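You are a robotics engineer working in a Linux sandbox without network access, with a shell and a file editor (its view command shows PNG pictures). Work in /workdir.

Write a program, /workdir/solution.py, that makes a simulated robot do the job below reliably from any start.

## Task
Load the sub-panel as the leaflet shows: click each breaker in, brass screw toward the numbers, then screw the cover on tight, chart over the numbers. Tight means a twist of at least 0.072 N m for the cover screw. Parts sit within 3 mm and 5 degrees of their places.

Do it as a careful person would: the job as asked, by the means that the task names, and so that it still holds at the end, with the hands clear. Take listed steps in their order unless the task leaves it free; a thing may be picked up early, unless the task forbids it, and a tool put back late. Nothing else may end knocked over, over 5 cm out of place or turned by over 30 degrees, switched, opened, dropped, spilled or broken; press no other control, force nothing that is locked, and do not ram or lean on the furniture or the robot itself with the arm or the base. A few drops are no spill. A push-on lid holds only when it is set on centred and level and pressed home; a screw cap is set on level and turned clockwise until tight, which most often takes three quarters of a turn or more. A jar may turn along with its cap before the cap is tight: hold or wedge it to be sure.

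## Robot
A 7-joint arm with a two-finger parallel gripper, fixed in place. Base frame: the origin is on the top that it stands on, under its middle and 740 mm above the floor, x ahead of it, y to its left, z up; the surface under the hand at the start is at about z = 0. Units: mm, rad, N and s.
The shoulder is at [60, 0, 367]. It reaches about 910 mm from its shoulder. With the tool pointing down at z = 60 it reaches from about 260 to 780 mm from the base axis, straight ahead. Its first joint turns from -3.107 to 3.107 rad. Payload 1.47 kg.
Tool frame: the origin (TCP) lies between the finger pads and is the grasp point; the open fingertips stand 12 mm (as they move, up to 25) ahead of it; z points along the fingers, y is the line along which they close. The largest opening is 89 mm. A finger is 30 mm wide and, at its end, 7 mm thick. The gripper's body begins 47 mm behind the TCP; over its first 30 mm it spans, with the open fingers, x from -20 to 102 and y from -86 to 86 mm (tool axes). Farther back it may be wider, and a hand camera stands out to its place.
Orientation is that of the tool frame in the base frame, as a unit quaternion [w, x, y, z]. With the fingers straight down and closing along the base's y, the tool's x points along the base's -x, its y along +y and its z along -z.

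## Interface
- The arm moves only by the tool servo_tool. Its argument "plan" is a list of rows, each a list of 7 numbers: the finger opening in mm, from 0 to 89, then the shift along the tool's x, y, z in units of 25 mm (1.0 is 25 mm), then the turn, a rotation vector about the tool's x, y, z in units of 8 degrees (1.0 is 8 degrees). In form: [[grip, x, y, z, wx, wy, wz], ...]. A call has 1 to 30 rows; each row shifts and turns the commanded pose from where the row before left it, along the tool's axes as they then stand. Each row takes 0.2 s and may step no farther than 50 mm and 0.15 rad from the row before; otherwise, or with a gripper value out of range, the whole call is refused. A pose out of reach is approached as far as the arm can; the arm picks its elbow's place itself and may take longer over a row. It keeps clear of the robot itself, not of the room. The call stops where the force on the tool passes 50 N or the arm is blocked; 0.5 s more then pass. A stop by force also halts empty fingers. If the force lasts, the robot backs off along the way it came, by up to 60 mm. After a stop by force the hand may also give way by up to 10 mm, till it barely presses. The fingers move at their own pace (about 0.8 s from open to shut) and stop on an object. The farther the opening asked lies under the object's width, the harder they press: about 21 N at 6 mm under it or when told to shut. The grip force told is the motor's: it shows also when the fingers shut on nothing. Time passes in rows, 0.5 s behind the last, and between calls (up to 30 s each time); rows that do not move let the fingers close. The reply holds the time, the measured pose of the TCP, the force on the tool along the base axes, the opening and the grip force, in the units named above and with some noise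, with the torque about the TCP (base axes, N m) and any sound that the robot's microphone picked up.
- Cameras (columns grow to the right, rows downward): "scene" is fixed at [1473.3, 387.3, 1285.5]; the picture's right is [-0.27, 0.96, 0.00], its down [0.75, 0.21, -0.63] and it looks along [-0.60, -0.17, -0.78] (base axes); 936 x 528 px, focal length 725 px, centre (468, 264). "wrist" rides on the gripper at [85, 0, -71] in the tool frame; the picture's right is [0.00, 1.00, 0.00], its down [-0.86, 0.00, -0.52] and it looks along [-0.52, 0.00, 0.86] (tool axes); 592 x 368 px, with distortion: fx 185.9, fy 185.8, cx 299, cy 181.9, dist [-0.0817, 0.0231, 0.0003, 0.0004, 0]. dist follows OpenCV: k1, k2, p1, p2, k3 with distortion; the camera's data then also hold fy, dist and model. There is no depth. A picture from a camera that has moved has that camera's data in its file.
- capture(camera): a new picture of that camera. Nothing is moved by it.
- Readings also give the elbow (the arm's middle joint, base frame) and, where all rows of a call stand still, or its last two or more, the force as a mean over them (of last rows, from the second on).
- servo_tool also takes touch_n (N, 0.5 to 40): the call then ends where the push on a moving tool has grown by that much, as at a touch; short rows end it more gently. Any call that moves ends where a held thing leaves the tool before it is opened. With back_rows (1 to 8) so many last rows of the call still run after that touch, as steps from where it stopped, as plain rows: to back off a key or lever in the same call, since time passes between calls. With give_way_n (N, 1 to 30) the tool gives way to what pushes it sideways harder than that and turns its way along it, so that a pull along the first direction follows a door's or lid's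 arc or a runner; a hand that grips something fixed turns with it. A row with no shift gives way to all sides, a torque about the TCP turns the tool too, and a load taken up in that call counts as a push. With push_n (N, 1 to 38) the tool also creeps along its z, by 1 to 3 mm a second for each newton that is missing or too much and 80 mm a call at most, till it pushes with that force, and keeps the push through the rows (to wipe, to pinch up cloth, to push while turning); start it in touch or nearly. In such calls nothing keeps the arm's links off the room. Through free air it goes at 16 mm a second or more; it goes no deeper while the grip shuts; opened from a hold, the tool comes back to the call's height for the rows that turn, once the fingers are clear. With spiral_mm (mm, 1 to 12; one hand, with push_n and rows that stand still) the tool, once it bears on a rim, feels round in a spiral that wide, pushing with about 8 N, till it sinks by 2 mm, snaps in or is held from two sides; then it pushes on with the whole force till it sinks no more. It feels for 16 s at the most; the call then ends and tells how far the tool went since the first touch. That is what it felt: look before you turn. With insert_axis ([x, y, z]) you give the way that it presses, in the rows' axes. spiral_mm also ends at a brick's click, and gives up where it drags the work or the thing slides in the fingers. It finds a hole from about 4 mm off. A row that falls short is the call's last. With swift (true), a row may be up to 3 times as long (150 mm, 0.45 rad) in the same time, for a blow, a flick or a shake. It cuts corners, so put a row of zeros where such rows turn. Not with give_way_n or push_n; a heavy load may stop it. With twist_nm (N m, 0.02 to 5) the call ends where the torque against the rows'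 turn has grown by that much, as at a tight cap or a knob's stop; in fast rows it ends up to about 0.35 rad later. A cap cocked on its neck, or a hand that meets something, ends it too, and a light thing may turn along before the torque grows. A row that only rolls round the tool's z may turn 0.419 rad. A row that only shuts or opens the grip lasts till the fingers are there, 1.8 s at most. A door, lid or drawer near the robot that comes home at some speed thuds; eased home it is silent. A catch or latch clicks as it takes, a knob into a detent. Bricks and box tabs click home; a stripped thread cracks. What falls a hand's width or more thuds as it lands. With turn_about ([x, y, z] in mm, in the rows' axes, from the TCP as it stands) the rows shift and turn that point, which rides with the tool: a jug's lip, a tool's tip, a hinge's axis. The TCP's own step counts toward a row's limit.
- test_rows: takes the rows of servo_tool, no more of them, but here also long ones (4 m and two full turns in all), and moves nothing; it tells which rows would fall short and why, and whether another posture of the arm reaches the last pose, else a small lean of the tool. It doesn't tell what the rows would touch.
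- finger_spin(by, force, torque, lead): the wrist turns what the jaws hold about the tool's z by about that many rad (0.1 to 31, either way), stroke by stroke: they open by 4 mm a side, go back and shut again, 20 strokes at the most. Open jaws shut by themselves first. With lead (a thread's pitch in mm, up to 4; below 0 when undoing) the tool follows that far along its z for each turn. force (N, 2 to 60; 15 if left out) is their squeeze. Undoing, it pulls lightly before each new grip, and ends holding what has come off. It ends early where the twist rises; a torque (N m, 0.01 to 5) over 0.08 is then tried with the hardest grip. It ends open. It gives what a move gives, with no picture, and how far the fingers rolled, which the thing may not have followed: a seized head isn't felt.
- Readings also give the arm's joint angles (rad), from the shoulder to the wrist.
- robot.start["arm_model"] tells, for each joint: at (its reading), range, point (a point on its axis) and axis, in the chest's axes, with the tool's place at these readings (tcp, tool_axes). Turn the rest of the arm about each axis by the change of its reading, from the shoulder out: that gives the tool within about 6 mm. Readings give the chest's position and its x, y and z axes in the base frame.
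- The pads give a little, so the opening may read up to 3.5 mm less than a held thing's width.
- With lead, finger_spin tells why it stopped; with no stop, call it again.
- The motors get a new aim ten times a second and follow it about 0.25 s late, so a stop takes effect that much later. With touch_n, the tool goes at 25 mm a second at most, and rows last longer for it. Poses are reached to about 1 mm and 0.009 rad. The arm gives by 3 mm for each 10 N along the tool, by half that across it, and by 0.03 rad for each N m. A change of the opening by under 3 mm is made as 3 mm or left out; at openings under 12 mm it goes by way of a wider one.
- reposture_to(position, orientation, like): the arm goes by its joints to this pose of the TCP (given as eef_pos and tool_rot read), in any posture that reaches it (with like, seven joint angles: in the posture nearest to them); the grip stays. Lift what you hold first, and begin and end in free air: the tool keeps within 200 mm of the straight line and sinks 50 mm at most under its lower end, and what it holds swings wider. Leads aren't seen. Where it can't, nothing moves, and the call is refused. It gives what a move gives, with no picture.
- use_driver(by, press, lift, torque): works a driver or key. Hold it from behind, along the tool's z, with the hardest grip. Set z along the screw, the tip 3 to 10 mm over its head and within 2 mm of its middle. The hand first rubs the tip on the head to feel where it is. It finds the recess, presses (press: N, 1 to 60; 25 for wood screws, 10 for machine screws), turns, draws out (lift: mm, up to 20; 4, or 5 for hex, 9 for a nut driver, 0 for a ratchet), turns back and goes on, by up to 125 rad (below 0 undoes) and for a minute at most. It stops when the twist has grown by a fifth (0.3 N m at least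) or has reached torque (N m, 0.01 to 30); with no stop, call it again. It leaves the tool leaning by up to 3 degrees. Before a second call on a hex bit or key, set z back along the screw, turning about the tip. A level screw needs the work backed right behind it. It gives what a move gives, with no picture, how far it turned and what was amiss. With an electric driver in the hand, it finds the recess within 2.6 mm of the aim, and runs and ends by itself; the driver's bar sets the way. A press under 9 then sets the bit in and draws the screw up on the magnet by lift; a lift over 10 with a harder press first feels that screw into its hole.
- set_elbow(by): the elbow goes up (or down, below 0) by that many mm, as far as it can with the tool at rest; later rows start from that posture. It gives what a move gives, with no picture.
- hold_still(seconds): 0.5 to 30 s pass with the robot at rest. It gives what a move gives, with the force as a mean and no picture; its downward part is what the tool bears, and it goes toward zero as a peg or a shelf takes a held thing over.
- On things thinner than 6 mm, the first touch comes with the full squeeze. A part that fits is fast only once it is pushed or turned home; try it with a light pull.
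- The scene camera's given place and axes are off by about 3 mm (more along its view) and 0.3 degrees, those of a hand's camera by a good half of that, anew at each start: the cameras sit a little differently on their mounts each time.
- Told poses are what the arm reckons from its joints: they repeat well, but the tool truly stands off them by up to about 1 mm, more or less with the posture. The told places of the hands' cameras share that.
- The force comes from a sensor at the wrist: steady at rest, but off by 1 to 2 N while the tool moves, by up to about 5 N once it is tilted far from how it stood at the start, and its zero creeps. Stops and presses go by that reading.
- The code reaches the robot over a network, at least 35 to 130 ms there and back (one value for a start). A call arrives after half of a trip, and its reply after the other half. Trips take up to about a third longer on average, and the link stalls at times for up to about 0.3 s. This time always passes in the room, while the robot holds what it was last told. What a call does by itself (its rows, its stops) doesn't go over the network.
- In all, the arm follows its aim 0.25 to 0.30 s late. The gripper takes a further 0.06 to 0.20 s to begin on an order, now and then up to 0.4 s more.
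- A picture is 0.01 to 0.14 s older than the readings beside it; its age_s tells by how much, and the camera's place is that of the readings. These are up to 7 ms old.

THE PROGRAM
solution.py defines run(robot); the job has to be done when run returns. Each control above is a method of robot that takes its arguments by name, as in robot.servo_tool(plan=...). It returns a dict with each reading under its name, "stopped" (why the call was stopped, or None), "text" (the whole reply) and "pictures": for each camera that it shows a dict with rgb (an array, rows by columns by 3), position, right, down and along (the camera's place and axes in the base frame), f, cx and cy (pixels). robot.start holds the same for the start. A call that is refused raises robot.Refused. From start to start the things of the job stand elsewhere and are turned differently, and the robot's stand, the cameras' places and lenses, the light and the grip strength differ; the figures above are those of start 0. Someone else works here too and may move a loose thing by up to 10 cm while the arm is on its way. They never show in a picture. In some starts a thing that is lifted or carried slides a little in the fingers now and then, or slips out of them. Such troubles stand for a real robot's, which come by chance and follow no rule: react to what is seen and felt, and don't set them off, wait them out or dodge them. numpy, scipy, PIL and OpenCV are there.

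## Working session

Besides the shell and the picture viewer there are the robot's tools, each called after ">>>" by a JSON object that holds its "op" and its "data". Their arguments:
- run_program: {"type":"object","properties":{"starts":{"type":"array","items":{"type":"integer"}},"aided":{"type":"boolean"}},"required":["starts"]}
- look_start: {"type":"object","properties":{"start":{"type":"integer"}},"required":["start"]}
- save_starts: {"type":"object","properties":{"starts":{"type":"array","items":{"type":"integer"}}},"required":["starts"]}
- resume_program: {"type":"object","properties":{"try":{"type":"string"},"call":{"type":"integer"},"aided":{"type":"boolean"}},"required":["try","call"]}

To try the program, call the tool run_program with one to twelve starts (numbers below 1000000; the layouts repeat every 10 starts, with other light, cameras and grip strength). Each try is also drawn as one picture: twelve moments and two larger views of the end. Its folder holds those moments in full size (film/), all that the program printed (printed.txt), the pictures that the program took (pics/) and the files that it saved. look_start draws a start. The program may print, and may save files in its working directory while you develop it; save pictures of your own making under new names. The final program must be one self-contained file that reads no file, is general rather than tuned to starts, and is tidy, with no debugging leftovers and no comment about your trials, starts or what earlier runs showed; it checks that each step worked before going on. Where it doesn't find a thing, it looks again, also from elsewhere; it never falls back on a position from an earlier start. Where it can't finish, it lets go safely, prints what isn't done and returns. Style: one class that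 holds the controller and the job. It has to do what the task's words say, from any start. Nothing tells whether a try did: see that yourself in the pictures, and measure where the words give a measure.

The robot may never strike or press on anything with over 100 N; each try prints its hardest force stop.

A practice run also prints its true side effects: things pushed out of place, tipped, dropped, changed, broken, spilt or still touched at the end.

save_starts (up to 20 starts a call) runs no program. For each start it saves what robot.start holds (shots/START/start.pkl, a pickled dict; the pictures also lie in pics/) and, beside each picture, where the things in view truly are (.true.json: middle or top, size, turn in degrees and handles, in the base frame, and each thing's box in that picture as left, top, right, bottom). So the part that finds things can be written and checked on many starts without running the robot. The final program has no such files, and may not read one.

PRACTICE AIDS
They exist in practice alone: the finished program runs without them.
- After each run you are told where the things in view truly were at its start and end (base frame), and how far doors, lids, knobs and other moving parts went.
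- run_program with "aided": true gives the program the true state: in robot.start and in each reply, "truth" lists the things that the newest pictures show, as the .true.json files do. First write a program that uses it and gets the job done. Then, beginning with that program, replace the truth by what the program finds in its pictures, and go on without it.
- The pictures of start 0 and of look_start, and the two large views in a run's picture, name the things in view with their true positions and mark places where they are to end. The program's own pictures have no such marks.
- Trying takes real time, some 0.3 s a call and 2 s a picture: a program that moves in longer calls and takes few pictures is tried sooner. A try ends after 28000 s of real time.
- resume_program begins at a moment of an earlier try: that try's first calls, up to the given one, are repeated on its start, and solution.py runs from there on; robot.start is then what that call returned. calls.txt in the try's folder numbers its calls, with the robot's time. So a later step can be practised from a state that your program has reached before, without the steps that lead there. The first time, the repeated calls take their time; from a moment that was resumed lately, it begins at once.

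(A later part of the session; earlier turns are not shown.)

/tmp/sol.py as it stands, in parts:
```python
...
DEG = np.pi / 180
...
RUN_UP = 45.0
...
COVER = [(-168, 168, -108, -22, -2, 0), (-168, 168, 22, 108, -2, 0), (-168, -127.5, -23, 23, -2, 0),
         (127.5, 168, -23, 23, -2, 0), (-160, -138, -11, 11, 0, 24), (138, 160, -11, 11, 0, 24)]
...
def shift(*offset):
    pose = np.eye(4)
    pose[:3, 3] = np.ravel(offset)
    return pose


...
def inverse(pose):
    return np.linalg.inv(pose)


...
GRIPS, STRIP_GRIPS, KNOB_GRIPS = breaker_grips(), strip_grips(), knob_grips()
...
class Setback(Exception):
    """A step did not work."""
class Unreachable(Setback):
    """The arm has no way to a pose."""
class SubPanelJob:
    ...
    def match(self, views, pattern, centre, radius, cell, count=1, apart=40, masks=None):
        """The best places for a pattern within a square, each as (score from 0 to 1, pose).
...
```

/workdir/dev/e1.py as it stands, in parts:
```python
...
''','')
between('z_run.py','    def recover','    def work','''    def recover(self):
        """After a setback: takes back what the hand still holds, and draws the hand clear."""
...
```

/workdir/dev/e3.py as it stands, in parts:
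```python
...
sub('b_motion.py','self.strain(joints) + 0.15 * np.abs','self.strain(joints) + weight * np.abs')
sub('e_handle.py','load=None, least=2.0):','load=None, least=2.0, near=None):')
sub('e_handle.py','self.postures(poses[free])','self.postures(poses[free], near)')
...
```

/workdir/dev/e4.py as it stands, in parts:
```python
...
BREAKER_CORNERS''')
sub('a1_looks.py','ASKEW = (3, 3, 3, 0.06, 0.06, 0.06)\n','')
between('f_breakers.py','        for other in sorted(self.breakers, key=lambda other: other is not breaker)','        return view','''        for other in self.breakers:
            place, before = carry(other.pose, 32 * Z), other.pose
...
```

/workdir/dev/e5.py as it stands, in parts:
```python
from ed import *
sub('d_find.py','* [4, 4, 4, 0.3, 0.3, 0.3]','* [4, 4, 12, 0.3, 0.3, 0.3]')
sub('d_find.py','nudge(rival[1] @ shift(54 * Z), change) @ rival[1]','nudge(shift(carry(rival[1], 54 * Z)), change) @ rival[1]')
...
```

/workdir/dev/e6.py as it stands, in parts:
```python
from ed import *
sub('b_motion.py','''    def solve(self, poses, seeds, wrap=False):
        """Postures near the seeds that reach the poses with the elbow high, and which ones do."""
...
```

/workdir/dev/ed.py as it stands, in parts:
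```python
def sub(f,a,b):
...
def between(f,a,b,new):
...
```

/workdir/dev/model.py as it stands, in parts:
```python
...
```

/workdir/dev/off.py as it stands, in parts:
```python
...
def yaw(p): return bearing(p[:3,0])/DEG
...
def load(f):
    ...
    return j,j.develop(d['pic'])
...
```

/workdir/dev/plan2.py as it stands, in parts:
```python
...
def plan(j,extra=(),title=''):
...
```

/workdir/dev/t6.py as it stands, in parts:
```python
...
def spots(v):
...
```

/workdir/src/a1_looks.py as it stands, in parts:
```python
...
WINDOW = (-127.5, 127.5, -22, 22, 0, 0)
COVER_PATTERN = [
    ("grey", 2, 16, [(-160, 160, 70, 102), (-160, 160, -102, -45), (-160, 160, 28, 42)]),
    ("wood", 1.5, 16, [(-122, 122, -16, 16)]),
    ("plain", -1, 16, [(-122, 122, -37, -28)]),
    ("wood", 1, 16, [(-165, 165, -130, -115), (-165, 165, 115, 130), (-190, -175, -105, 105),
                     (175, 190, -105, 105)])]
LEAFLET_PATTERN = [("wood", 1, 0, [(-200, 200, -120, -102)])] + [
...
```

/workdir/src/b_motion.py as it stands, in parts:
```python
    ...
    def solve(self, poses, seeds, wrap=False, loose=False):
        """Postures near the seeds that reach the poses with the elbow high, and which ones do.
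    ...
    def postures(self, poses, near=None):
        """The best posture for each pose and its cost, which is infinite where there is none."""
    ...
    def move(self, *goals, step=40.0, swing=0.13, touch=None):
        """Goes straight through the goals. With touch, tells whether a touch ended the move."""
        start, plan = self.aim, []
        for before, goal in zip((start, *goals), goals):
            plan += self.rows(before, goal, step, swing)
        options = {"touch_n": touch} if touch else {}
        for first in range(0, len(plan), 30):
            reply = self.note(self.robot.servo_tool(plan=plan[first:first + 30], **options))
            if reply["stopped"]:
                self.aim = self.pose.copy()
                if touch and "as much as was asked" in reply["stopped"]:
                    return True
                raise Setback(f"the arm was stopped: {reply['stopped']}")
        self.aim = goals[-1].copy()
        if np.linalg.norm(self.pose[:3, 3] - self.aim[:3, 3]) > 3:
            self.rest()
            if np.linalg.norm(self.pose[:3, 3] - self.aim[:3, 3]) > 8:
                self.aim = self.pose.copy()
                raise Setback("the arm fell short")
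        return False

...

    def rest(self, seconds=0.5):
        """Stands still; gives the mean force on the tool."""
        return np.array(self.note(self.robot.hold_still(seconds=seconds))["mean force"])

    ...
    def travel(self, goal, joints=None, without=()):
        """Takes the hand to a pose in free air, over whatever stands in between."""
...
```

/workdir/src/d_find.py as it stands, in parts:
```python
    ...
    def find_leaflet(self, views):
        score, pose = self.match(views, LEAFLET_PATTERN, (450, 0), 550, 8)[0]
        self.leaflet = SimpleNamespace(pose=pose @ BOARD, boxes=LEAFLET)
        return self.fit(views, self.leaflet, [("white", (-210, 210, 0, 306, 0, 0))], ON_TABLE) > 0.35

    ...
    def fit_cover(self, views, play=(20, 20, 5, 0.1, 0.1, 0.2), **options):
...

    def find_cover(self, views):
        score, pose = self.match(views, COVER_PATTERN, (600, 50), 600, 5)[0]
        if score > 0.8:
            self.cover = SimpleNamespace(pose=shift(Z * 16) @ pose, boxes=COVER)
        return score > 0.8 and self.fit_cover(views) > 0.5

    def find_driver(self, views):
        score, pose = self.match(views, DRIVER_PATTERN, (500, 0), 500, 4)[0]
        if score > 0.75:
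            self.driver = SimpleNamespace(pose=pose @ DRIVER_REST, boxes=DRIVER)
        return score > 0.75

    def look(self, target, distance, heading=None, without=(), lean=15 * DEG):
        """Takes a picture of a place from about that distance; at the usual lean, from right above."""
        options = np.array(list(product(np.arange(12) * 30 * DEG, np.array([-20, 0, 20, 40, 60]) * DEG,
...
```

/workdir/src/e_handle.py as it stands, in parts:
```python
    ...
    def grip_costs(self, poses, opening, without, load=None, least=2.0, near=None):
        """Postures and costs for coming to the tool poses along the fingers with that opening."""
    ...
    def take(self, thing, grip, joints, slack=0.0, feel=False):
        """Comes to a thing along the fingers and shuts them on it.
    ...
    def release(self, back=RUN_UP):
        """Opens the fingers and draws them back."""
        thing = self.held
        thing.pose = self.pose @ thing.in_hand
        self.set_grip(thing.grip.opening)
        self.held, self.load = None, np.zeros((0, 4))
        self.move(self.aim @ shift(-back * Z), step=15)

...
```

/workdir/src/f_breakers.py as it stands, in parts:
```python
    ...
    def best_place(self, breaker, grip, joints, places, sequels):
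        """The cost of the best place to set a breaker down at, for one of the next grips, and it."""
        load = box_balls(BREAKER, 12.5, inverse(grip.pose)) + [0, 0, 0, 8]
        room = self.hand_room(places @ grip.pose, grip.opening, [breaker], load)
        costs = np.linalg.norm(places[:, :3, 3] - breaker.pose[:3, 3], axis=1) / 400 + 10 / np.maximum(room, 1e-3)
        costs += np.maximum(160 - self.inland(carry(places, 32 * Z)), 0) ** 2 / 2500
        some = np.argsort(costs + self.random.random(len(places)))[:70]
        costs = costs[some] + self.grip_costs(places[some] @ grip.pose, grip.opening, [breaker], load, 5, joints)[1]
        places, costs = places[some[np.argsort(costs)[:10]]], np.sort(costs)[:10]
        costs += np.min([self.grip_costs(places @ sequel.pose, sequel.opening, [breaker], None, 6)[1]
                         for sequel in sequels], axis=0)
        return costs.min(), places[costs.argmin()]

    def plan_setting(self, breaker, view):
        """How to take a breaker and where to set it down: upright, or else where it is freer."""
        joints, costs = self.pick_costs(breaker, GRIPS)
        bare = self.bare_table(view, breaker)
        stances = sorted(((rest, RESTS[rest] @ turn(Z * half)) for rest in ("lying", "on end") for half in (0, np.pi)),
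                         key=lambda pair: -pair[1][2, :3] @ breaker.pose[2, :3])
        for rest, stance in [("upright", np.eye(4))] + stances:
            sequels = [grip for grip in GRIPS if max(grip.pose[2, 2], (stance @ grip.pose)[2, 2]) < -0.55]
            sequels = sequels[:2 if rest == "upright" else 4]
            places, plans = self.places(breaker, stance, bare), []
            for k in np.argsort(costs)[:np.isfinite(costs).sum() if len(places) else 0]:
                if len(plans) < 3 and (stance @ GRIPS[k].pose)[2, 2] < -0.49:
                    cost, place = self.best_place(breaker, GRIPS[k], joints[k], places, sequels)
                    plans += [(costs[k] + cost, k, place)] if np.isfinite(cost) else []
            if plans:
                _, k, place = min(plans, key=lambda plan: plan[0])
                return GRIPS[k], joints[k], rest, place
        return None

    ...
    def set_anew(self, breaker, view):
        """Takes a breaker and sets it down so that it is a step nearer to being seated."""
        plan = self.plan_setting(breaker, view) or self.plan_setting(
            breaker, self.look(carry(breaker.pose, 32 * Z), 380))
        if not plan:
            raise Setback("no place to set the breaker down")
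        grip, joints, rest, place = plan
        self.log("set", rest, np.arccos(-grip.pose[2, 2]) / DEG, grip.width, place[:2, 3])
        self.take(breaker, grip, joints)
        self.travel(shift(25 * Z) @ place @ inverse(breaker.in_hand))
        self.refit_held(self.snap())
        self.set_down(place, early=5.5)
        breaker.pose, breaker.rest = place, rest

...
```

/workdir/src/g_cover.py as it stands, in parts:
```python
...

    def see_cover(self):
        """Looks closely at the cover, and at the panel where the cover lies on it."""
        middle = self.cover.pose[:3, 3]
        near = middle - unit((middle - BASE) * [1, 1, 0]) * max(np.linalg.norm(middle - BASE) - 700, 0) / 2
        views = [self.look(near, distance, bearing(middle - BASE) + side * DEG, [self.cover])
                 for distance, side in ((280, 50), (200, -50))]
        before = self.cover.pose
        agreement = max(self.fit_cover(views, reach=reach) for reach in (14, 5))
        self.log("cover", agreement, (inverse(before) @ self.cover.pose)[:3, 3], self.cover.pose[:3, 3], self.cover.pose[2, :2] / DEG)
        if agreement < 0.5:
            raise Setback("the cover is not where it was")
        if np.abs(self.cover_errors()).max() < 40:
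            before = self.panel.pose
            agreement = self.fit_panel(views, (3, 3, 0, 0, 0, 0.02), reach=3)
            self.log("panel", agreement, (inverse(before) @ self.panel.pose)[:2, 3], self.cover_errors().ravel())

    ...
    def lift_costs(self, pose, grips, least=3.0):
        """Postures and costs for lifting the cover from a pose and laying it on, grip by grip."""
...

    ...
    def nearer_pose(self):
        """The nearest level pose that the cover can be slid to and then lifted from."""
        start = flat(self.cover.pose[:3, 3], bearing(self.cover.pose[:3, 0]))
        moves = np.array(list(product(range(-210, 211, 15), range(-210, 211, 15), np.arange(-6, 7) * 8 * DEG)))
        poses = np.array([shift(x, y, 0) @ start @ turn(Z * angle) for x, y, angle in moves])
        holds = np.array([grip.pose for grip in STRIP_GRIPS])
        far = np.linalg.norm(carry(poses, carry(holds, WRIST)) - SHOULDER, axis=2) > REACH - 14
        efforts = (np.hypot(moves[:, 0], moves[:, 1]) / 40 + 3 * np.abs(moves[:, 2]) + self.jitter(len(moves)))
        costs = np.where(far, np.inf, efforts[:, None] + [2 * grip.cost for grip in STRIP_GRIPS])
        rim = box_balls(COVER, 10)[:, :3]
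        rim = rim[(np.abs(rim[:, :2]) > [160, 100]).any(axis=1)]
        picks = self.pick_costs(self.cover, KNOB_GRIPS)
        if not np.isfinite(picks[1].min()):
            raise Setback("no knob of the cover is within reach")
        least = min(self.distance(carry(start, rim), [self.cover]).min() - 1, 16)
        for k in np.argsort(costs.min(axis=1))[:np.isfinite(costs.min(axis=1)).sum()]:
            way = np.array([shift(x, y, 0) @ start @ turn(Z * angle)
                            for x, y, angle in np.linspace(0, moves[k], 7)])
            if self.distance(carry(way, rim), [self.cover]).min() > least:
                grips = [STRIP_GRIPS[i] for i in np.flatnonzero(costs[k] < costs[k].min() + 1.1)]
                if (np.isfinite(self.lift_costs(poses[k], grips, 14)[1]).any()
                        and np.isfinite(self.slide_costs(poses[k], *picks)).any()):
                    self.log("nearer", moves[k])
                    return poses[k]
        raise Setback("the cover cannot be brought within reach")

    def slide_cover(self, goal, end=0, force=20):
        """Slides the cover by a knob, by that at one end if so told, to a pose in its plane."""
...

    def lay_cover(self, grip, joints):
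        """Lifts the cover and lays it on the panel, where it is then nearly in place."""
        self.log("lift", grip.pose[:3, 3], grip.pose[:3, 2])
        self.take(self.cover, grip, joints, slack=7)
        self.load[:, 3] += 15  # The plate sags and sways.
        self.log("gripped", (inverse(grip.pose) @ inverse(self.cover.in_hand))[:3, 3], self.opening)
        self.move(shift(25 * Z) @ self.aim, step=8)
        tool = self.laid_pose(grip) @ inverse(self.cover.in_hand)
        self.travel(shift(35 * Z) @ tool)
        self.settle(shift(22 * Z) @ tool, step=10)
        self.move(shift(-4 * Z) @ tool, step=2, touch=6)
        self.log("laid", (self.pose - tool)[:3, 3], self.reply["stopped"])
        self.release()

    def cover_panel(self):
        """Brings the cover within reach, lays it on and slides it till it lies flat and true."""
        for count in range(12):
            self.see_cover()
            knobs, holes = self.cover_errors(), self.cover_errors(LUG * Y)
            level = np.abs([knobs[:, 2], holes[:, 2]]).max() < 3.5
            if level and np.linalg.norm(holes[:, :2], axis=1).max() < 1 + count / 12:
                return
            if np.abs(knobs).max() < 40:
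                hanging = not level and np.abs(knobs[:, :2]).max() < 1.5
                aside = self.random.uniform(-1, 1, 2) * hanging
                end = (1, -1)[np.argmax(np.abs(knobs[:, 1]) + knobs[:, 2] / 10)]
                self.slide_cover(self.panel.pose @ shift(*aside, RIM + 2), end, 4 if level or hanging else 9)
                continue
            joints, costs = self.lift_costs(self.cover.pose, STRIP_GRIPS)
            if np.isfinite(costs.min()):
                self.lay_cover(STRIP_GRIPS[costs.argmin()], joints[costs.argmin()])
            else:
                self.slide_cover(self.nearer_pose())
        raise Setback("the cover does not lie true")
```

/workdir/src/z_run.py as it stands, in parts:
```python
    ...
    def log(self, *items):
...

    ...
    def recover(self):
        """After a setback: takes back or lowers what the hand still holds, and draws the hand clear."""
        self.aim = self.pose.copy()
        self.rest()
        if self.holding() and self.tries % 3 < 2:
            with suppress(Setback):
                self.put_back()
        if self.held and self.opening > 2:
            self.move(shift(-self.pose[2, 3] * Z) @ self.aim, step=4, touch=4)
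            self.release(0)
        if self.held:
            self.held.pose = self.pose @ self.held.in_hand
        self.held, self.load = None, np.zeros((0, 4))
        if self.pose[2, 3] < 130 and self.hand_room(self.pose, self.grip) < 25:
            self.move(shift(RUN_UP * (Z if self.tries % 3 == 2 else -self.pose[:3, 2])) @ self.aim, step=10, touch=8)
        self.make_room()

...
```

View /workdir/v/a.png

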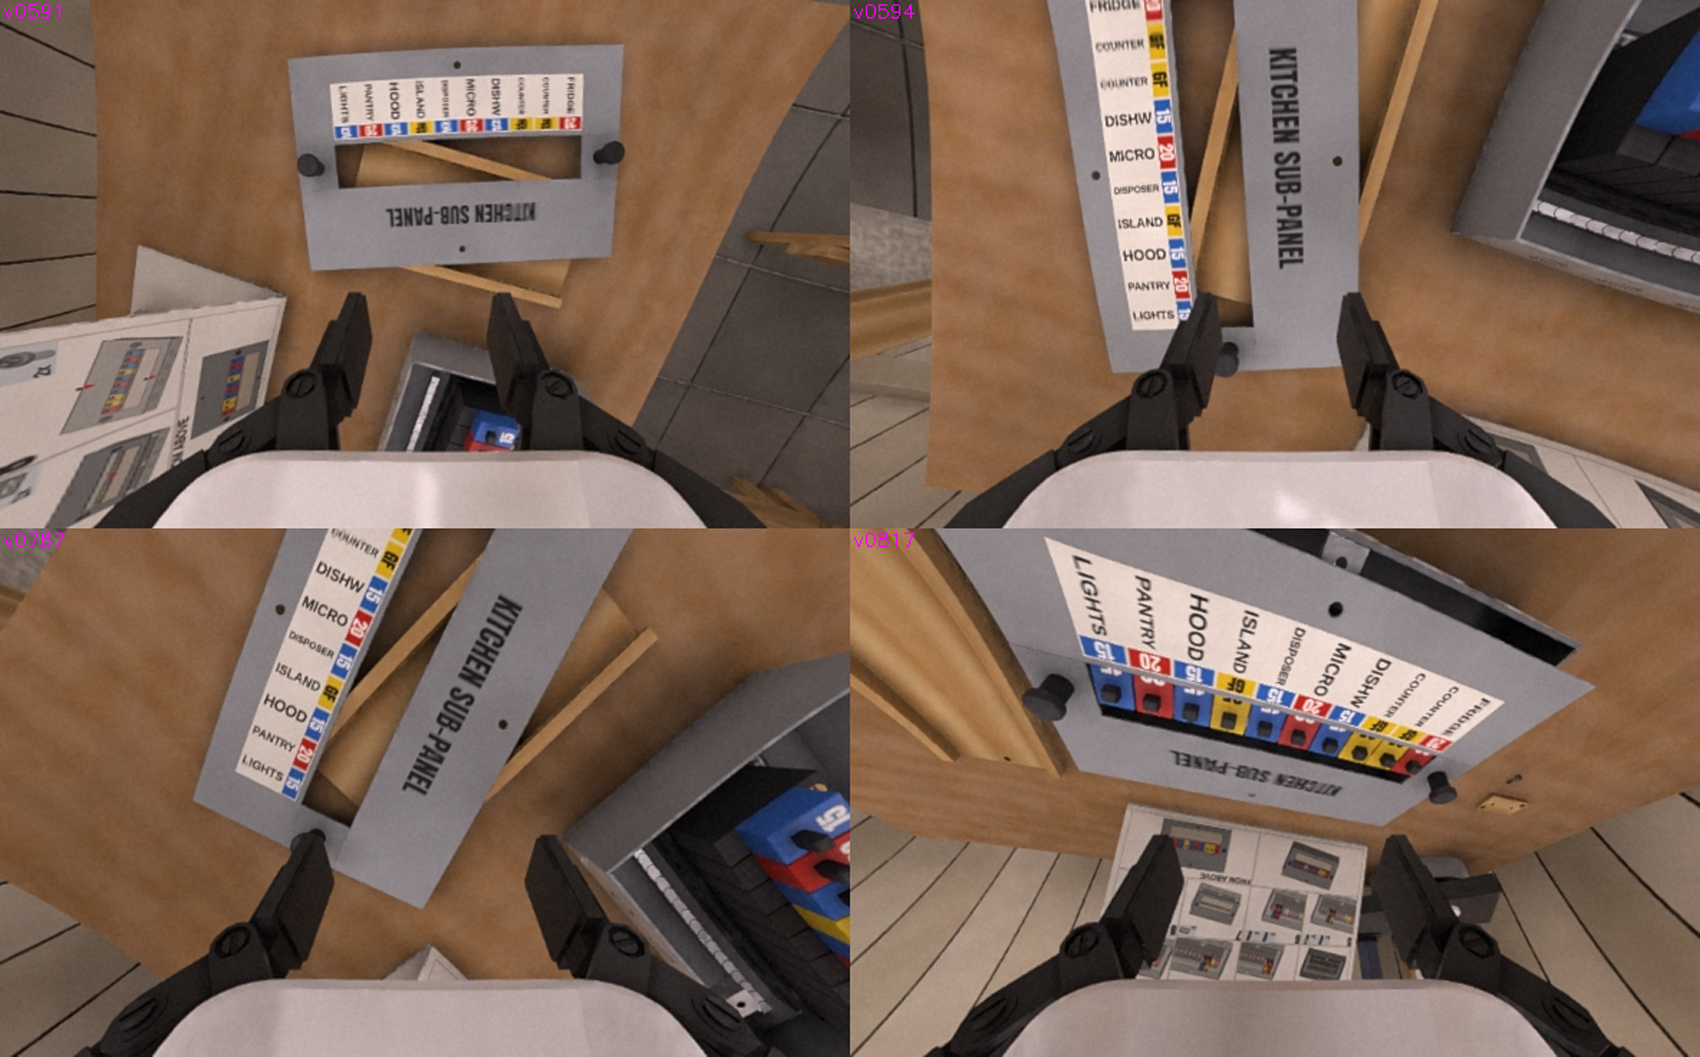

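```bash
cd /workdir/runs; grep -B7 -A3 "out of reach" 035_start67/log.txt | cut -c1-140; sed -n 376,382p 035_start67/trace.txt | cut -c1-220; echo; grep -B9 -A3 "fell short" 035_start69/log.txt | cut -c1-140; sed -n 514,526p 035_start69/trace.txt | cut -c1-220; echo;  grep -B4 "wrong width" 035_start68/log.txt | cut -c1-140; grep -B6 -A3 spiral 035_start63/log.txt | cut -c1-140
```

```text
362 t594 CHECKPOINT 362 stage 9
365 t598 inspect red lying 0.88 0.03 [-0.6  -1.39  0.  ]
365 t598 set upright 35.0 75 [361.69 -56.11]
369 t604 inspect red lying 0.87 0.17 [-0.07 -0.24  0.  ]
369 t604 set upright 50.0 42 [341.62  63.66]
373 t609 inspect red lying 0.89 0.08 [0.14 0.01 0.  ]
373 t609 set upright 55.0 75 [361.76 -36.33]
379 t621 SETBACK a pose is out of reach
381 t623 carry True 20.0 5 1.0 0.62 55.57
386 t630 down 0.2
408 t656 again 0.93 [ 0.17 -0.24  0.  ]
376 reposture_to {} t=616.0 eef_pos=[267.2, 5.3, 63.6] ft_force=[-0.5, -0.2, -0.4] torque=[0.06, -0.09, -0.02] opening=86.5
377 servo_tool {'plan': (4, [-0.0, -0.0, 45.0], 86.0), 'touch_n': 5} t=618.4 eef_pos=[283.2, 26.2, 26.6] ft_force=[-0.5, -0.2, -0.2] torque=[0.04, -0.08, -0.02] opening=86.5
378 servo_tool {'plan': (1, [0.0, 0.0, 0.0], 86.0)} t=619.2 eef_pos=[283.1, 26.0, 26.8] ft_force=[-0.6, -0.3, -0.3] torque=[0.05, -0.1, -0.02] opening=86.5
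379 servo_tool {'plan': (1, [0.0, 0.0, 0.0], 0.0)} t=620.9 eef_pos=[283.2, 26.0, 26.9] ft_force=[-0.6, 0.0, 0.1] torque=[0.05, -0.1, -0.02] opening=74.8
380 hold_still {'seconds': 0.5} t=622.0 eef_pos=[283.2, 26.0, 26.9] ft_force=[-0.7, -0.2, 0.5] torque=[0.02, -0.09, -0.01] opening=74.8
381 servo_tool {'plan': (2, [-11.5, -0.0, -16.3], 0.0)} t=623.2 eef_pos=[282.7, 26.1, 46.9] ft_force=[-0.5, 0.2, -1.3] torque=[-0.02, -0.08, -0.05] opening=74.8
382 servo_tool {'plan': (3, [-3.5, -0.1, -4.9], 0.0)} t=624.5 eef_pos=[282.8, 25.9, 52.8] ft_force=[-0.3, -0.1, -1.3] torque=[0.04, -0.05, -0.01] opening=74.8

491 t812 held 0.69 [ 1.15 -0.11  1.26] [-0.05 -0.92  0.04]
494 t817 down 1.26
499 t822 inspect yellow lying 0.93 0.11 [1.04 1.22 0.  ]
499 t822 set upright 40.0 42 [370.91 205.39]
503 t827 inspect yellow lying 0.97 0.0 [ 0.   -0.26  0.  ]
503 t827 set upright 60.0 42 [350.91 225.14]
509 t840 carry False 80.0 77 260.0 0.0 376.4
515 t853 held 1.0 [ 1.21 -0.01  0.28] [-0.01 -1.28 -0.04]
518 t858 down 1.52
521 t861 SETBACK the arm fell short
524 t864 SETBACK the arm fell short
548 t892 again 0.97 [1.13 0.04 0.  ]
548 t892 again 0.83 [-0.1   0.1  -0.29]
548 t892 breakers 4 of 4
514 hold_still {'seconds': 0.5} t=853.3 eef_pos=[342.2, 210.5, 98.7] ft_force=[0.1, 1.1, -2.5] torque=[0.06, -0.02, -0.06] opening=42.1
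515 capture {'camera': 'wrist'}
516 servo_tool {'plan': (1, [0.3, 0.0, 0.3], 0.0)} t=854.3 eef_pos=[342.3, 210.7, 98.5] ft_force=[0.0, 1.2, -2.3] torque=[0.03, -0.01, -0.08] opening=42.1
517 servo_tool {'plan': (2, [-12.8, 0.0, 7.8], 0.0), 'touch_n': 4} t=855.5 eef_pos=[342.4, 210.8, 83.7] ft_force=[0.0, 1.3, -2.4] torque=[0.03, -0.02, -0.08] opening=42.1
518 servo_tool {'plan': (10, [-12.8, 0.0, 7.8], 0.0), 'touch_n': 2.5} t=857.8 eef_pos=[342.5, 211.4, 74.8] ft_force=[-0.1, 1.6, -1.3] torque=[0.11, 0.0, -0.08] opening=42.1 stopped=stopped in row 8: the force on the tool
519 servo_tool {'plan': (1, [0.0, 0.0, 0.0], 56.0)} t=859.0 eef_pos=[342.5, 211.4, 74.7] ft_force=[0.0, 1.3, -1.4] torque=[0.06, -0.04, -0.09] opening=56.6
520 servo_tool {'plan': (3, [-0.0, -0.0, -45.0], 56.0)} t=859.8 eef_pos=[342.6, 210.2, 74.9] ft_force=[-0.2, 1.4, -1.4] torque=[0.06, -0.05, -0.11] opening=56.6
521 hold_still {'seconds': 0.5} t=860.9 eef_pos=[342.6, 210.2, 74.9] ft_force=[-0.1, 1.2, -1.3] torque=[0.05, -0.04, -0.09] opening=56.6
522 hold_still {'seconds': 0.5} t=862.0 eef_pos=[342.6, 210.2, 74.9] ft_force=[-0.1, 1.4, -1.3] torque=[0.04, -0.04, -0.09] opening=56.6
523 servo_tool {'plan': (3, [-0.0, -0.0, -45.0], 56.0)} t=862.8 eef_pos=[342.6, 210.2, 74.9] ft_force=[-0.1, 1.4, -1.4] torque=[0.05, -0.05, -0.1] opening=56.6
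524 hold_still {'seconds': 0.5} t=863.9 eef_pos=[342.6, 210.2, 74.9] ft_force=[0.0, 1.3, -1.4] torque=[0.05, -0.04, -0.09] opening=56.6
525 hold_still {'seconds': 0.5} t=865.0 eef_pos=[342.6, 210.2, 74.9] ft_force=[0.0, 1.3, -1.3] torque=[0.04, -0.04, -0.09] opening=56.6
526 servo_tool {'plan': (3, [38.6, -0.2, -23.2], 56.0)} t=866.2 eef_pos=[341.9, 210.9, 121.0] ft_force=[-0.1, 1.2, -1.5] torque=[0.06, -0.06, -0.09] opening=56.6

235 t412 CHECKPOINT 235 stage 6
238 t416 inspect blue lying 0.7 0.42 [-0.27  0.61  0.  ]
238 t416 set upright 50.0 42 [394.17 -10.96]
243 t428 width 0.0
244 t430 SETBACK the fingers shut on the wrong width
152 t242 inspect yellow upright 0.99 1.81 [-0.14  0.64 -0.  ]
152 t242 inspect yellow lying 0.87 0.0 [-1.49 -0.17  0.  ]
158 t255 carry True 20.0 40 0.0 0.25 187.22
164 t261 held 0.66 [-1.83  0.02  1.05] [-0.01  1.    0.03]
164 t261 panel 0.93 [-0.81  0.56]
172 t271 touch [  1.97   0.47 -14.23]
173 t273 spiral [ 1.51  0.13 -7.33] None
174 t276 push [ 2.47  0.35 -1.02] [-10.8   1.   23. ] snap
177 t280 CHECKPOINT 177 stage 4
181 t286 inspect blue lying 0.87 0.39 [-0.95  0.41  0.  ]
```

```bash
cd /workdir/dev; cat > /tmp/e.py <<'EOF'
from ed import *
sub('b_motion.py','raise Setback("the arm fell short")','raise Unreachable("the arm fell short")')
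sub('b_motion.py','''    def rest(self''','''    def draw_back(self, far=RUN_UP, touch=None):
        """Draws the hand back along the fingers, or straight up where the arm cannot do that."""
        with suppress(Unreachable):
            if not self.move(self.aim @ shift(-far * Z), step=15, touch=touch):
                return
        self.move(shift(far * Z) @ self.aim, step=15, touch=touch)

    def rest(self''')
sub('e_handle.py','''        self.move(self.aim @ shift(-back * Z), step=15)''','''        self.draw_back(back)''')
sub('z_run.py','''            self.move(shift(RUN_UP * (Z if self.tries % 3 == 2 else -self.pose[:3, 2])) @ self.aim, step=10, touch=8)''','''            self.draw_back(touch=8)''')
# planned posture
between('f_breakers.py','''        costs = costs[some] + self.grip_costs(places[some] @ grip.pose''','''    def plan_setting''','''        postures, strain = self.grip_costs(places[some] @ grip.pose, grip.opening, [breaker], load, 5, joints)
        best = np.argsort(costs[some] + strain)[:10]
        places = places[some[best]]
        costs = (costs[some] + strain)[best] + np.min(
            [self.grip_costs(places @ sequel.pose, sequel.opening, [breaker], None, 6)[1] for sequel in sequels], axis=0)
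        return costs.min(), places[costs.argmin()], postures[best[costs.argmin()]]

''')
sub('f_breakers.py','''"""The cost of the best place to set a breaker down at, for one of the next grips, and it."""''','''"""The best place to set a breaker down at for one of the next grips: its cost, it and a posture."""''')
sub('f_breakers.py','''                    cost, place = self.best_place(breaker, GRIPS[k], joints[k], places, sequels)
                    plans += [(costs[k] + cost, k, place)] if np.isfinite(cost) else []''','''                    cost, *where = self.best_place(breaker, GRIPS[k], joints[k], places, sequels)
                    plans += [(costs[k] + cost, k, where)] if np.isfinite(cost) else []''')
sub('f_breakers.py','''                _, k, place = min(plans, key=lambda plan: plan[0])
                return GRIPS[k], joints[k], rest, place''','''                _, k, where = min(plans, key=lambda plan: plan[0])
                return GRIPS[k], joints[k], rest, *where''')
sub('f_breakers.py','grip, joints, rest, place = plan','grip, joints, rest, place, posture = plan')
sub('f_breakers.py','''        self.travel(shift(25 * Z) @ place @ inverse(breaker.in_hand))''','''        above = shift(25 * Z) @ place @ inverse(breaker.in_hand)
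        self.travel(above, self.solve(above[None], posture[None])[0][0])''')
# cover
sub('g_cover.py','''        if agreement < 0.5:
            raise Setback("the cover is not where it was")''','''        if agreement < 0.5:
            self.cover.pose = before
            if not self.find_cover(views):
                raise Setback("the cover is not where it was")
            return self.see_cover(False)''')
sub('g_cover.py','''    def see_cover(self):''','''    def see_cover(self, search=True):''')
sub('g_cover.py','''            if not self.find_cover(views):''','''            if not (search and self.find_cover(views)):''')
between('d_find.py','''    def find_cover(self''','''    def find_driver''','''    def find_cover(self, views):
        """Finds the cover on its tray or, failing that, where it has come to lie on the panel."""
        known, fits = self.cover, []
        for height in (18, 45, 76):
            pattern = [(hue, weight, height, shapes) for hue, weight, shapes in COVER_PATTERN]
            score, pose = self.match(views, pattern, (600, 50), 600, 5)[0]
            self.cover = SimpleNamespace(pose=shift(height * Z) @ pose, boxes=COVER)
            agreement = max(self.fit_cover(views, reach=reach) for reach in (14, 8, 5))
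            self.log("find cover", height, score, agreement, self.cover.pose[:3, 3], self.cover.pose[2, :2] / DEG)
            fits += [(agreement, self.cover)] if score > 0.65 and agreement > 0.6 else []
        self.cover = max(fits, key=lambda pair: pair[0])[1] if fits else known
        return bool(fits)

''')
between('a1_looks.py','COVER_PATTERN = [','LEAFLET_PATTERN','''COVER_PATTERN = [
    ("grey", 2, [(-160, 160, 70, 102), (-160, 160, -102, -45), (-160, 160, 28, 42)]),
    ("grey", -1.5, [(-122, 122, -16, 16)]),
    ("plain", -1, [(-122, 122, -37, -28)]),
    ("wood", 1, [(-165, 165, -130, -115), (-165, 165, 115, 130), (-190, -175, -105, 105), (175, 190, -105, 105)])]
''')
sub('g_cover.py','''        costs = np.where(far, np.inf, efforts[:, None]''','''        far |= (np.hypot(moves[:, 0], moves[:, 1]) < 25)[:, None]
        costs = np.where(far, np.inf, efforts[:, None]''')
between('g_cover.py','''    def lay_cover(self''','''        self.load[:, 3] += 15''','''    def lay_cover(self, grip, joints):
        """Lifts the cover and lays it on the panel, nearly in place; tells whether the grip was free."""
        self.log("lift", grip.pose[:3, 3], grip.pose[:3, 2])
        try:
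            self.take(self.cover, grip, joints, slack=7)
        except Setback:
            self.recover()
            return False
''')
sub('g_cover.py','''        self.log("laid", (self.pose - tool)[:3, 3], self.reply["stopped"])
        self.release()
''','''        self.log("laid", (self.pose - tool)[:3, 3], self.reply["stopped"])
        self.release()
        return True
''')
between('g_cover.py','''            joints, costs = self.lift_costs(self.cover.pose, STRIP_GRIPS)''','''        raise Setback("the cover does not lie true")''','''            joints, costs = self.lift_costs(self.cover.pose, STRIP_GRIPS)
            best = np.argmin(costs + blocked)
            if not np.isfinite(costs[best] + blocked[best]):
                self.slide_cover(self.nearer_pose())
                blocked[:] = 0
            elif not self.lay_cover(STRIP_GRIPS[best], joints[best]):
                blocked[np.abs(spots - spots[best]).max(axis=1) < 12.5] = np.inf
''')
sub('g_cover.py','''        for count in range(12):
            self.see_cover()''','''        spots, blocked = np.array([grip.pose[:2, 3] for grip in STRIP_GRIPS]), np.zeros(len(STRIP_GRIPS))
        for count in range(20):
            self.see_cover()''')
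sub('g_cover.py','< 1 + count / 12','< 1.1 + count / 20')
EOF
./py /tmp/e.py; cat > /tmp/e.py <<'EOF'
from off import *
def group(run,ns):
    vs=[]
    for n in ns: j,v=load(f'/workdir/runs/{run}/v{n:04d}.pkl'); vs.append(v)
    return j,vs
def last(run,n,k):
    ns=sorted(int(f[-8:-4]) for f in glob.glob(f'/workdir/runs/{run}/v*.pkl')); ns=[m for m in ns if m<=n][-k:]; return group(run,ns)
cases=[('035_start60',552,2),('035_start62',561,2),('035_start69',791,2),('035_start60',622,2),('035_start62',615,2),('035_start61',671,6),('035_start62',580,6)]
for s in range(60,70):
    ns=sorted(int(f[-8:-4]) for f in glob.glob(f'/workdir/runs/035_start{s}/v*.pkl')); cases.append((f'035_start{s}',ns[5],6))
for c in cases:
    j,vs=last(*c); print(c,[(t['centre'],t['yaw'],t['tilt']) for t in j.truth if t['name']=='sub-panel cover']); t=time.time()
    print(j.find_cover(vs),j.cover and (j.cover.pose[:3,3],yaw(j.cover.pose)),round(time.time()-t,1))
EOF
./py /tmp/e.py
```

```text
('035_start60', 552, 2) [([734.0, 433.0, 29.0], 118.0, 0)]
0 find cover 18 0.94 0.96 [734.75 433.24  18.32] [-0.11 -0.12]
0 find cover 45 0.81 0.96 [734.75 433.24  18.33] [-0.11 -0.12]
0 find cover 76 0.77 0.24 [801.75 515.02  64.35] [  0.17 -18.64]
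True (array([734.75, 433.24,  18.32]), np.float64(117.9190165703643)) 3.2
('035_start62', 561, 2) [([858.0, -61.0, 26.0], -42.0, 7)]
0 find cover 18 0.91 0.91 [856.7  -61.61  15.16] [-0.24 -7.21]
0 find cover 45 0.79 0.23 [954.24  17.28  41.41] [-12.04   8.97]
0 find cover 76 0.77 0.24 [919.35  38.81  67.22] [-0.27 15.06]
True (array([856.7 , -61.61,  15.16]), np.float64(-42.26316325559174)) 3.0
('035_start69', 791, 2) [([768.0, 377.0, 26.0], 137.0, 4)]
0 find cover 18 0.93 0.94 [767.21 376.7   14.41] [2.12 3.19]
0 find cover 45 0.83 0.46 [674.01 287.29  23.94] [ 1.18 -5.36]
0 find cover 76 0.78 0.29 [654.92 301.09  61.37] [-3.37 13.46]
True (array([767.21, 376.7 ,  14.41]), np.float64(136.9362729204507)) 3.2
('035_start60', 622, 2) [([595.0, 100.0, 90.0], 45.0, 7)]
0 find cover 18 0.79 0.22 [554.33  63.05  44.44] [14.06  6.07]
0 find cover 45 0.8 0.94 [596.29  99.78  79.45] [ 0.04 -7.37]
0 find cover 76 0.92 0.94 [596.29  99.78  79.45] [ 0.04 -7.37]
True (array([596.29,  99.78,  79.45]), np.float64(44.84311372470993)) 3.2
('035_start62', 615, 2) [([551.0, -182.0, 97.0], 95.0, 12)]
0 find cover 18 0.77 0.4 [ 570.36 -207.1    41.26] [ -0.17 -14.47]
0 find cover 45 0.79 0.4 [ 568.77 -206.5    38.94] [ -0.01 -12.38]
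0 find cover 76 0.82 0.83 [ 548.73 -181.37   86.95] [-0.   11.63]
True (array([ 548.73, -181.37,   86.95]), np.float64(94.640565291571)) 3.2
('035_start61', 671, 6) [([575.0, 122.0, 79.0], 45.0, 0)]
0 find cover 18 0.74 0.11 [892.24 619.88  18.43] [ 3.06 -0.98]
0 find cover 45 0.79 0.87 [574.72 123.4   68.05] [-0.15  0.19]
0 find cover 76 0.87 0.87 [574.72 123.4   68.05] [-0.15  0.19]
True (array([574.72, 123.4 ,  68.05]), np.float64(45.04947714296764)) 3.6
('035_start62', 580, 6) [([858.0, -61.0, 26.0], -42.0, 7)]
0 find cover 18 0.9 0.86 [856.49 -61.46  14.68] [-0.15 -7.03]
0 find cover 45 0.78 0.87 [856.49 -61.46  14.68] [-0.15 -7.03]
0 find cover 76 0.75 0.18 [ 765.14 -170.34   75.49] [-1.34  5.45]
True (array([856.49, -61.46,  14.68]), np.float64(-42.22662723463589)) 4.2
('035_start60', 21, 6) [([741.0, 437.0, 29.0], 119.0, 0)]
0 find cover 18 0.91 0.8 [746.39 438.68  17.21] [ 0.36 -0.67]
0 find cover 45 0.84 0.8 [746.39 438.68  17.21] [ 0.36 -0.67]
0 find cover 76 0.78 0.2 [824.53 483.48  54.37] [-21.39 -15.94]
True (array([746.39, 438.68,  17.21]), np.float64(119.30180817310983)) 2.8
('035_start61', 22, 6) [([741.0, 464.0, 29.0], 154.0, 0)]
0 find cover 18 0.91 0.79 [742.06 468.    17.67] [-0.08 -0.31]
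0 find cover 45 0.83 0.79 [742.06 467.99  17.68] [-0.08 -0.31]
0 find cover 76 0.78 0.32 [792.28 552.32  73.79] [ 5.31 13.39]
True (array([742.06, 467.99,  17.68]), np.float64(154.2526840944449)) 2.9
('035_start62', 21, 6) [([895.0, -140.0, 26.0], -66.0, 7)]
0 find cover 18 0.89 0.83 [ 893.43 -140.11   14.83] [ 0.06 -7.1 ]
0 find cover 45 0.81 0.86 [ 893.44 -140.11   14.82] [ 0.06 -7.1 ]
0 find cover 76 0.76 0.23 [1001.42  -92.85   60.26] [ 2.1 23.3]
True (array([ 893.44, -140.11,   14.82]), np.float64(-66.10933741218238)) 3.0
('035_start63', 21, 6) [([812.0, 270.0, 29.0], -58.0, 0)]
0 find cover 18 0.9 0.8 [812.33 270.28  13.79] [0.22 0.4 ]
0 find cover 45 0.81 0.8 [812.33 270.28  13.79] [0.22 0.4 ]
0 find cover 76 0.73 0.2 [894.79 372.07  50.9 ] [10.78 19.27]
True (array([812.33, 270.28,  13.79]), np.float64(-58.5259626535453)) 3.0
('035_start64', 21, 6) [([756.0, 476.0, 29.0], 44.0, 0)]
0 find cover 18 0.93 0.83 [756.26 479.32  18.85] [ 0.08 -0.03]
0 find cover 45 0.87 0.83 [756.26 479.32  18.85] [ 0.08 -0.03]
0 find cover 76 0.79 0.16 [640.46 539.32  74.66] [-1.6   3.72]
True (array([756.26, 479.32,  18.85]), np.float64(43.603252144023756)) 2.8
('035_start65', 21, 6) [([749.0, 326.0, 29.0], -46.0, 0)]
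0 find cover 18 0.93 0.87 [750.64 328.71  19.34] [-0.22 -0.39]
0 find cover 45 0.84 0.87 [750.64 328.7   19.34] [-0.22 -0.39]
0 find cover 76 0.73 0.3 [843.57 414.81  46.52] [  0.1  -14.19]
True (array([750.64, 328.71,  19.34]), np.float64(-45.9475820135679)) 3.0
('035_start66', 20, 6) [([792.0, 365.0, 29.0], 153.0, 0)]
0 find cover 18 0.93 0.89 [792.14 364.31  16.93] [-0.07  0.2 ]
0 find cover 45 0.8 0.89 [792.14 364.31  16.92] [-0.07  0.2 ]
0 find cover 76 0.74 0.28 [847.14 474.61  37.01] [-5.42  5.02]
True (array([792.14, 364.31,  16.93]), np.float64(152.59339500550007)) 2.7
('035_start67', 20, 6) [([833.0, 232.0, 29.0], 131.0, 0)]
0 find cover 18 0.91 0.74 [831.05 233.7   20.29] [-0.36  0.39]
0 find cover 45 0.78 0.74 [831.05 233.7   20.29] [-0.36  0.39]
0 find cover 76 0.73 0.39 [930.75 317.16  25.72] [1.19 3.14]
True (array([831.05, 233.7 ,  20.29]), np.float64(130.36121779925298)) 2.9
('035_start68', 21, 6) [([817.0, 369.0, 28.0], -69.0, 5)]
0 find cover 18 0.91 0.88 [815.25 366.19  19.8 ] [ 2.04 -5.19]
0 find cover 45 0.83 0.88 [815.25 366.19  19.8 ] [ 2.04 -5.19]
0 find cover 76 0.77 0.27 [926.83 404.91  65.  ] [ 1.99 23.88]
True (array([815.25, 366.19,  19.8 ]), np.float64(-68.76138113291924)) 2.8
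('035_start69', 21, 6) [([795.0, 377.0, 26.0], 123.0, 4)]
0 find cover 18 0.91 0.79 [796.6  378.61  18.79] [2.47 3.31]
0 find cover 45 0.82 0.79 [796.6  378.61  18.79] [2.47 3.31]
0 find cover 76 0.78 0.21 [859.78 455.48  68.03] [11.85  2.3 ]
True (array([796.6 , 378.61,  18.79]), np.float64(122.80552806814401)) 2.8
```

```bash
cd /workdir/dev && python3 build.py && wc -l ../solution.py && cat build.py && ls ../runs | tail -3
```

```text
2090 ../solution.py
import glob,sys,base64
def source():
    s=open('/workdir/src/a_head.py').read(); i=s.index('\n\ndef unit')
    s=s[:i]+open('/workdir/src/a1_looks.py').read()+s[i:]
    for f in sorted(glob.glob('/workdir/src/*.py')):
        if not f.endswith(('a_head.py','a1_looks.py')):
            t=open(f).read(); s+=('\n' if f.endswith('b_motion.py') else '')+t
    return s
if __name__=='__main__':
    ck=[a for a in sys.argv[1:] if a.endswith('.pkl')]; extra=[a for a in sys.argv[1:] if a.endswith('.py')]
    st=base64.b64encode(open(ck[0],'rb').read()).decode() if ck else ''
    open('/workdir/solution.py','w').write(source()+open('/workdir/dev/wrap.py').read()+open('/workdir/dev/model.py').read()+f'STATE={st!r}\n'+''.join(open(f).read() for f in extra))
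035_start67
035_start68
035_start69
```

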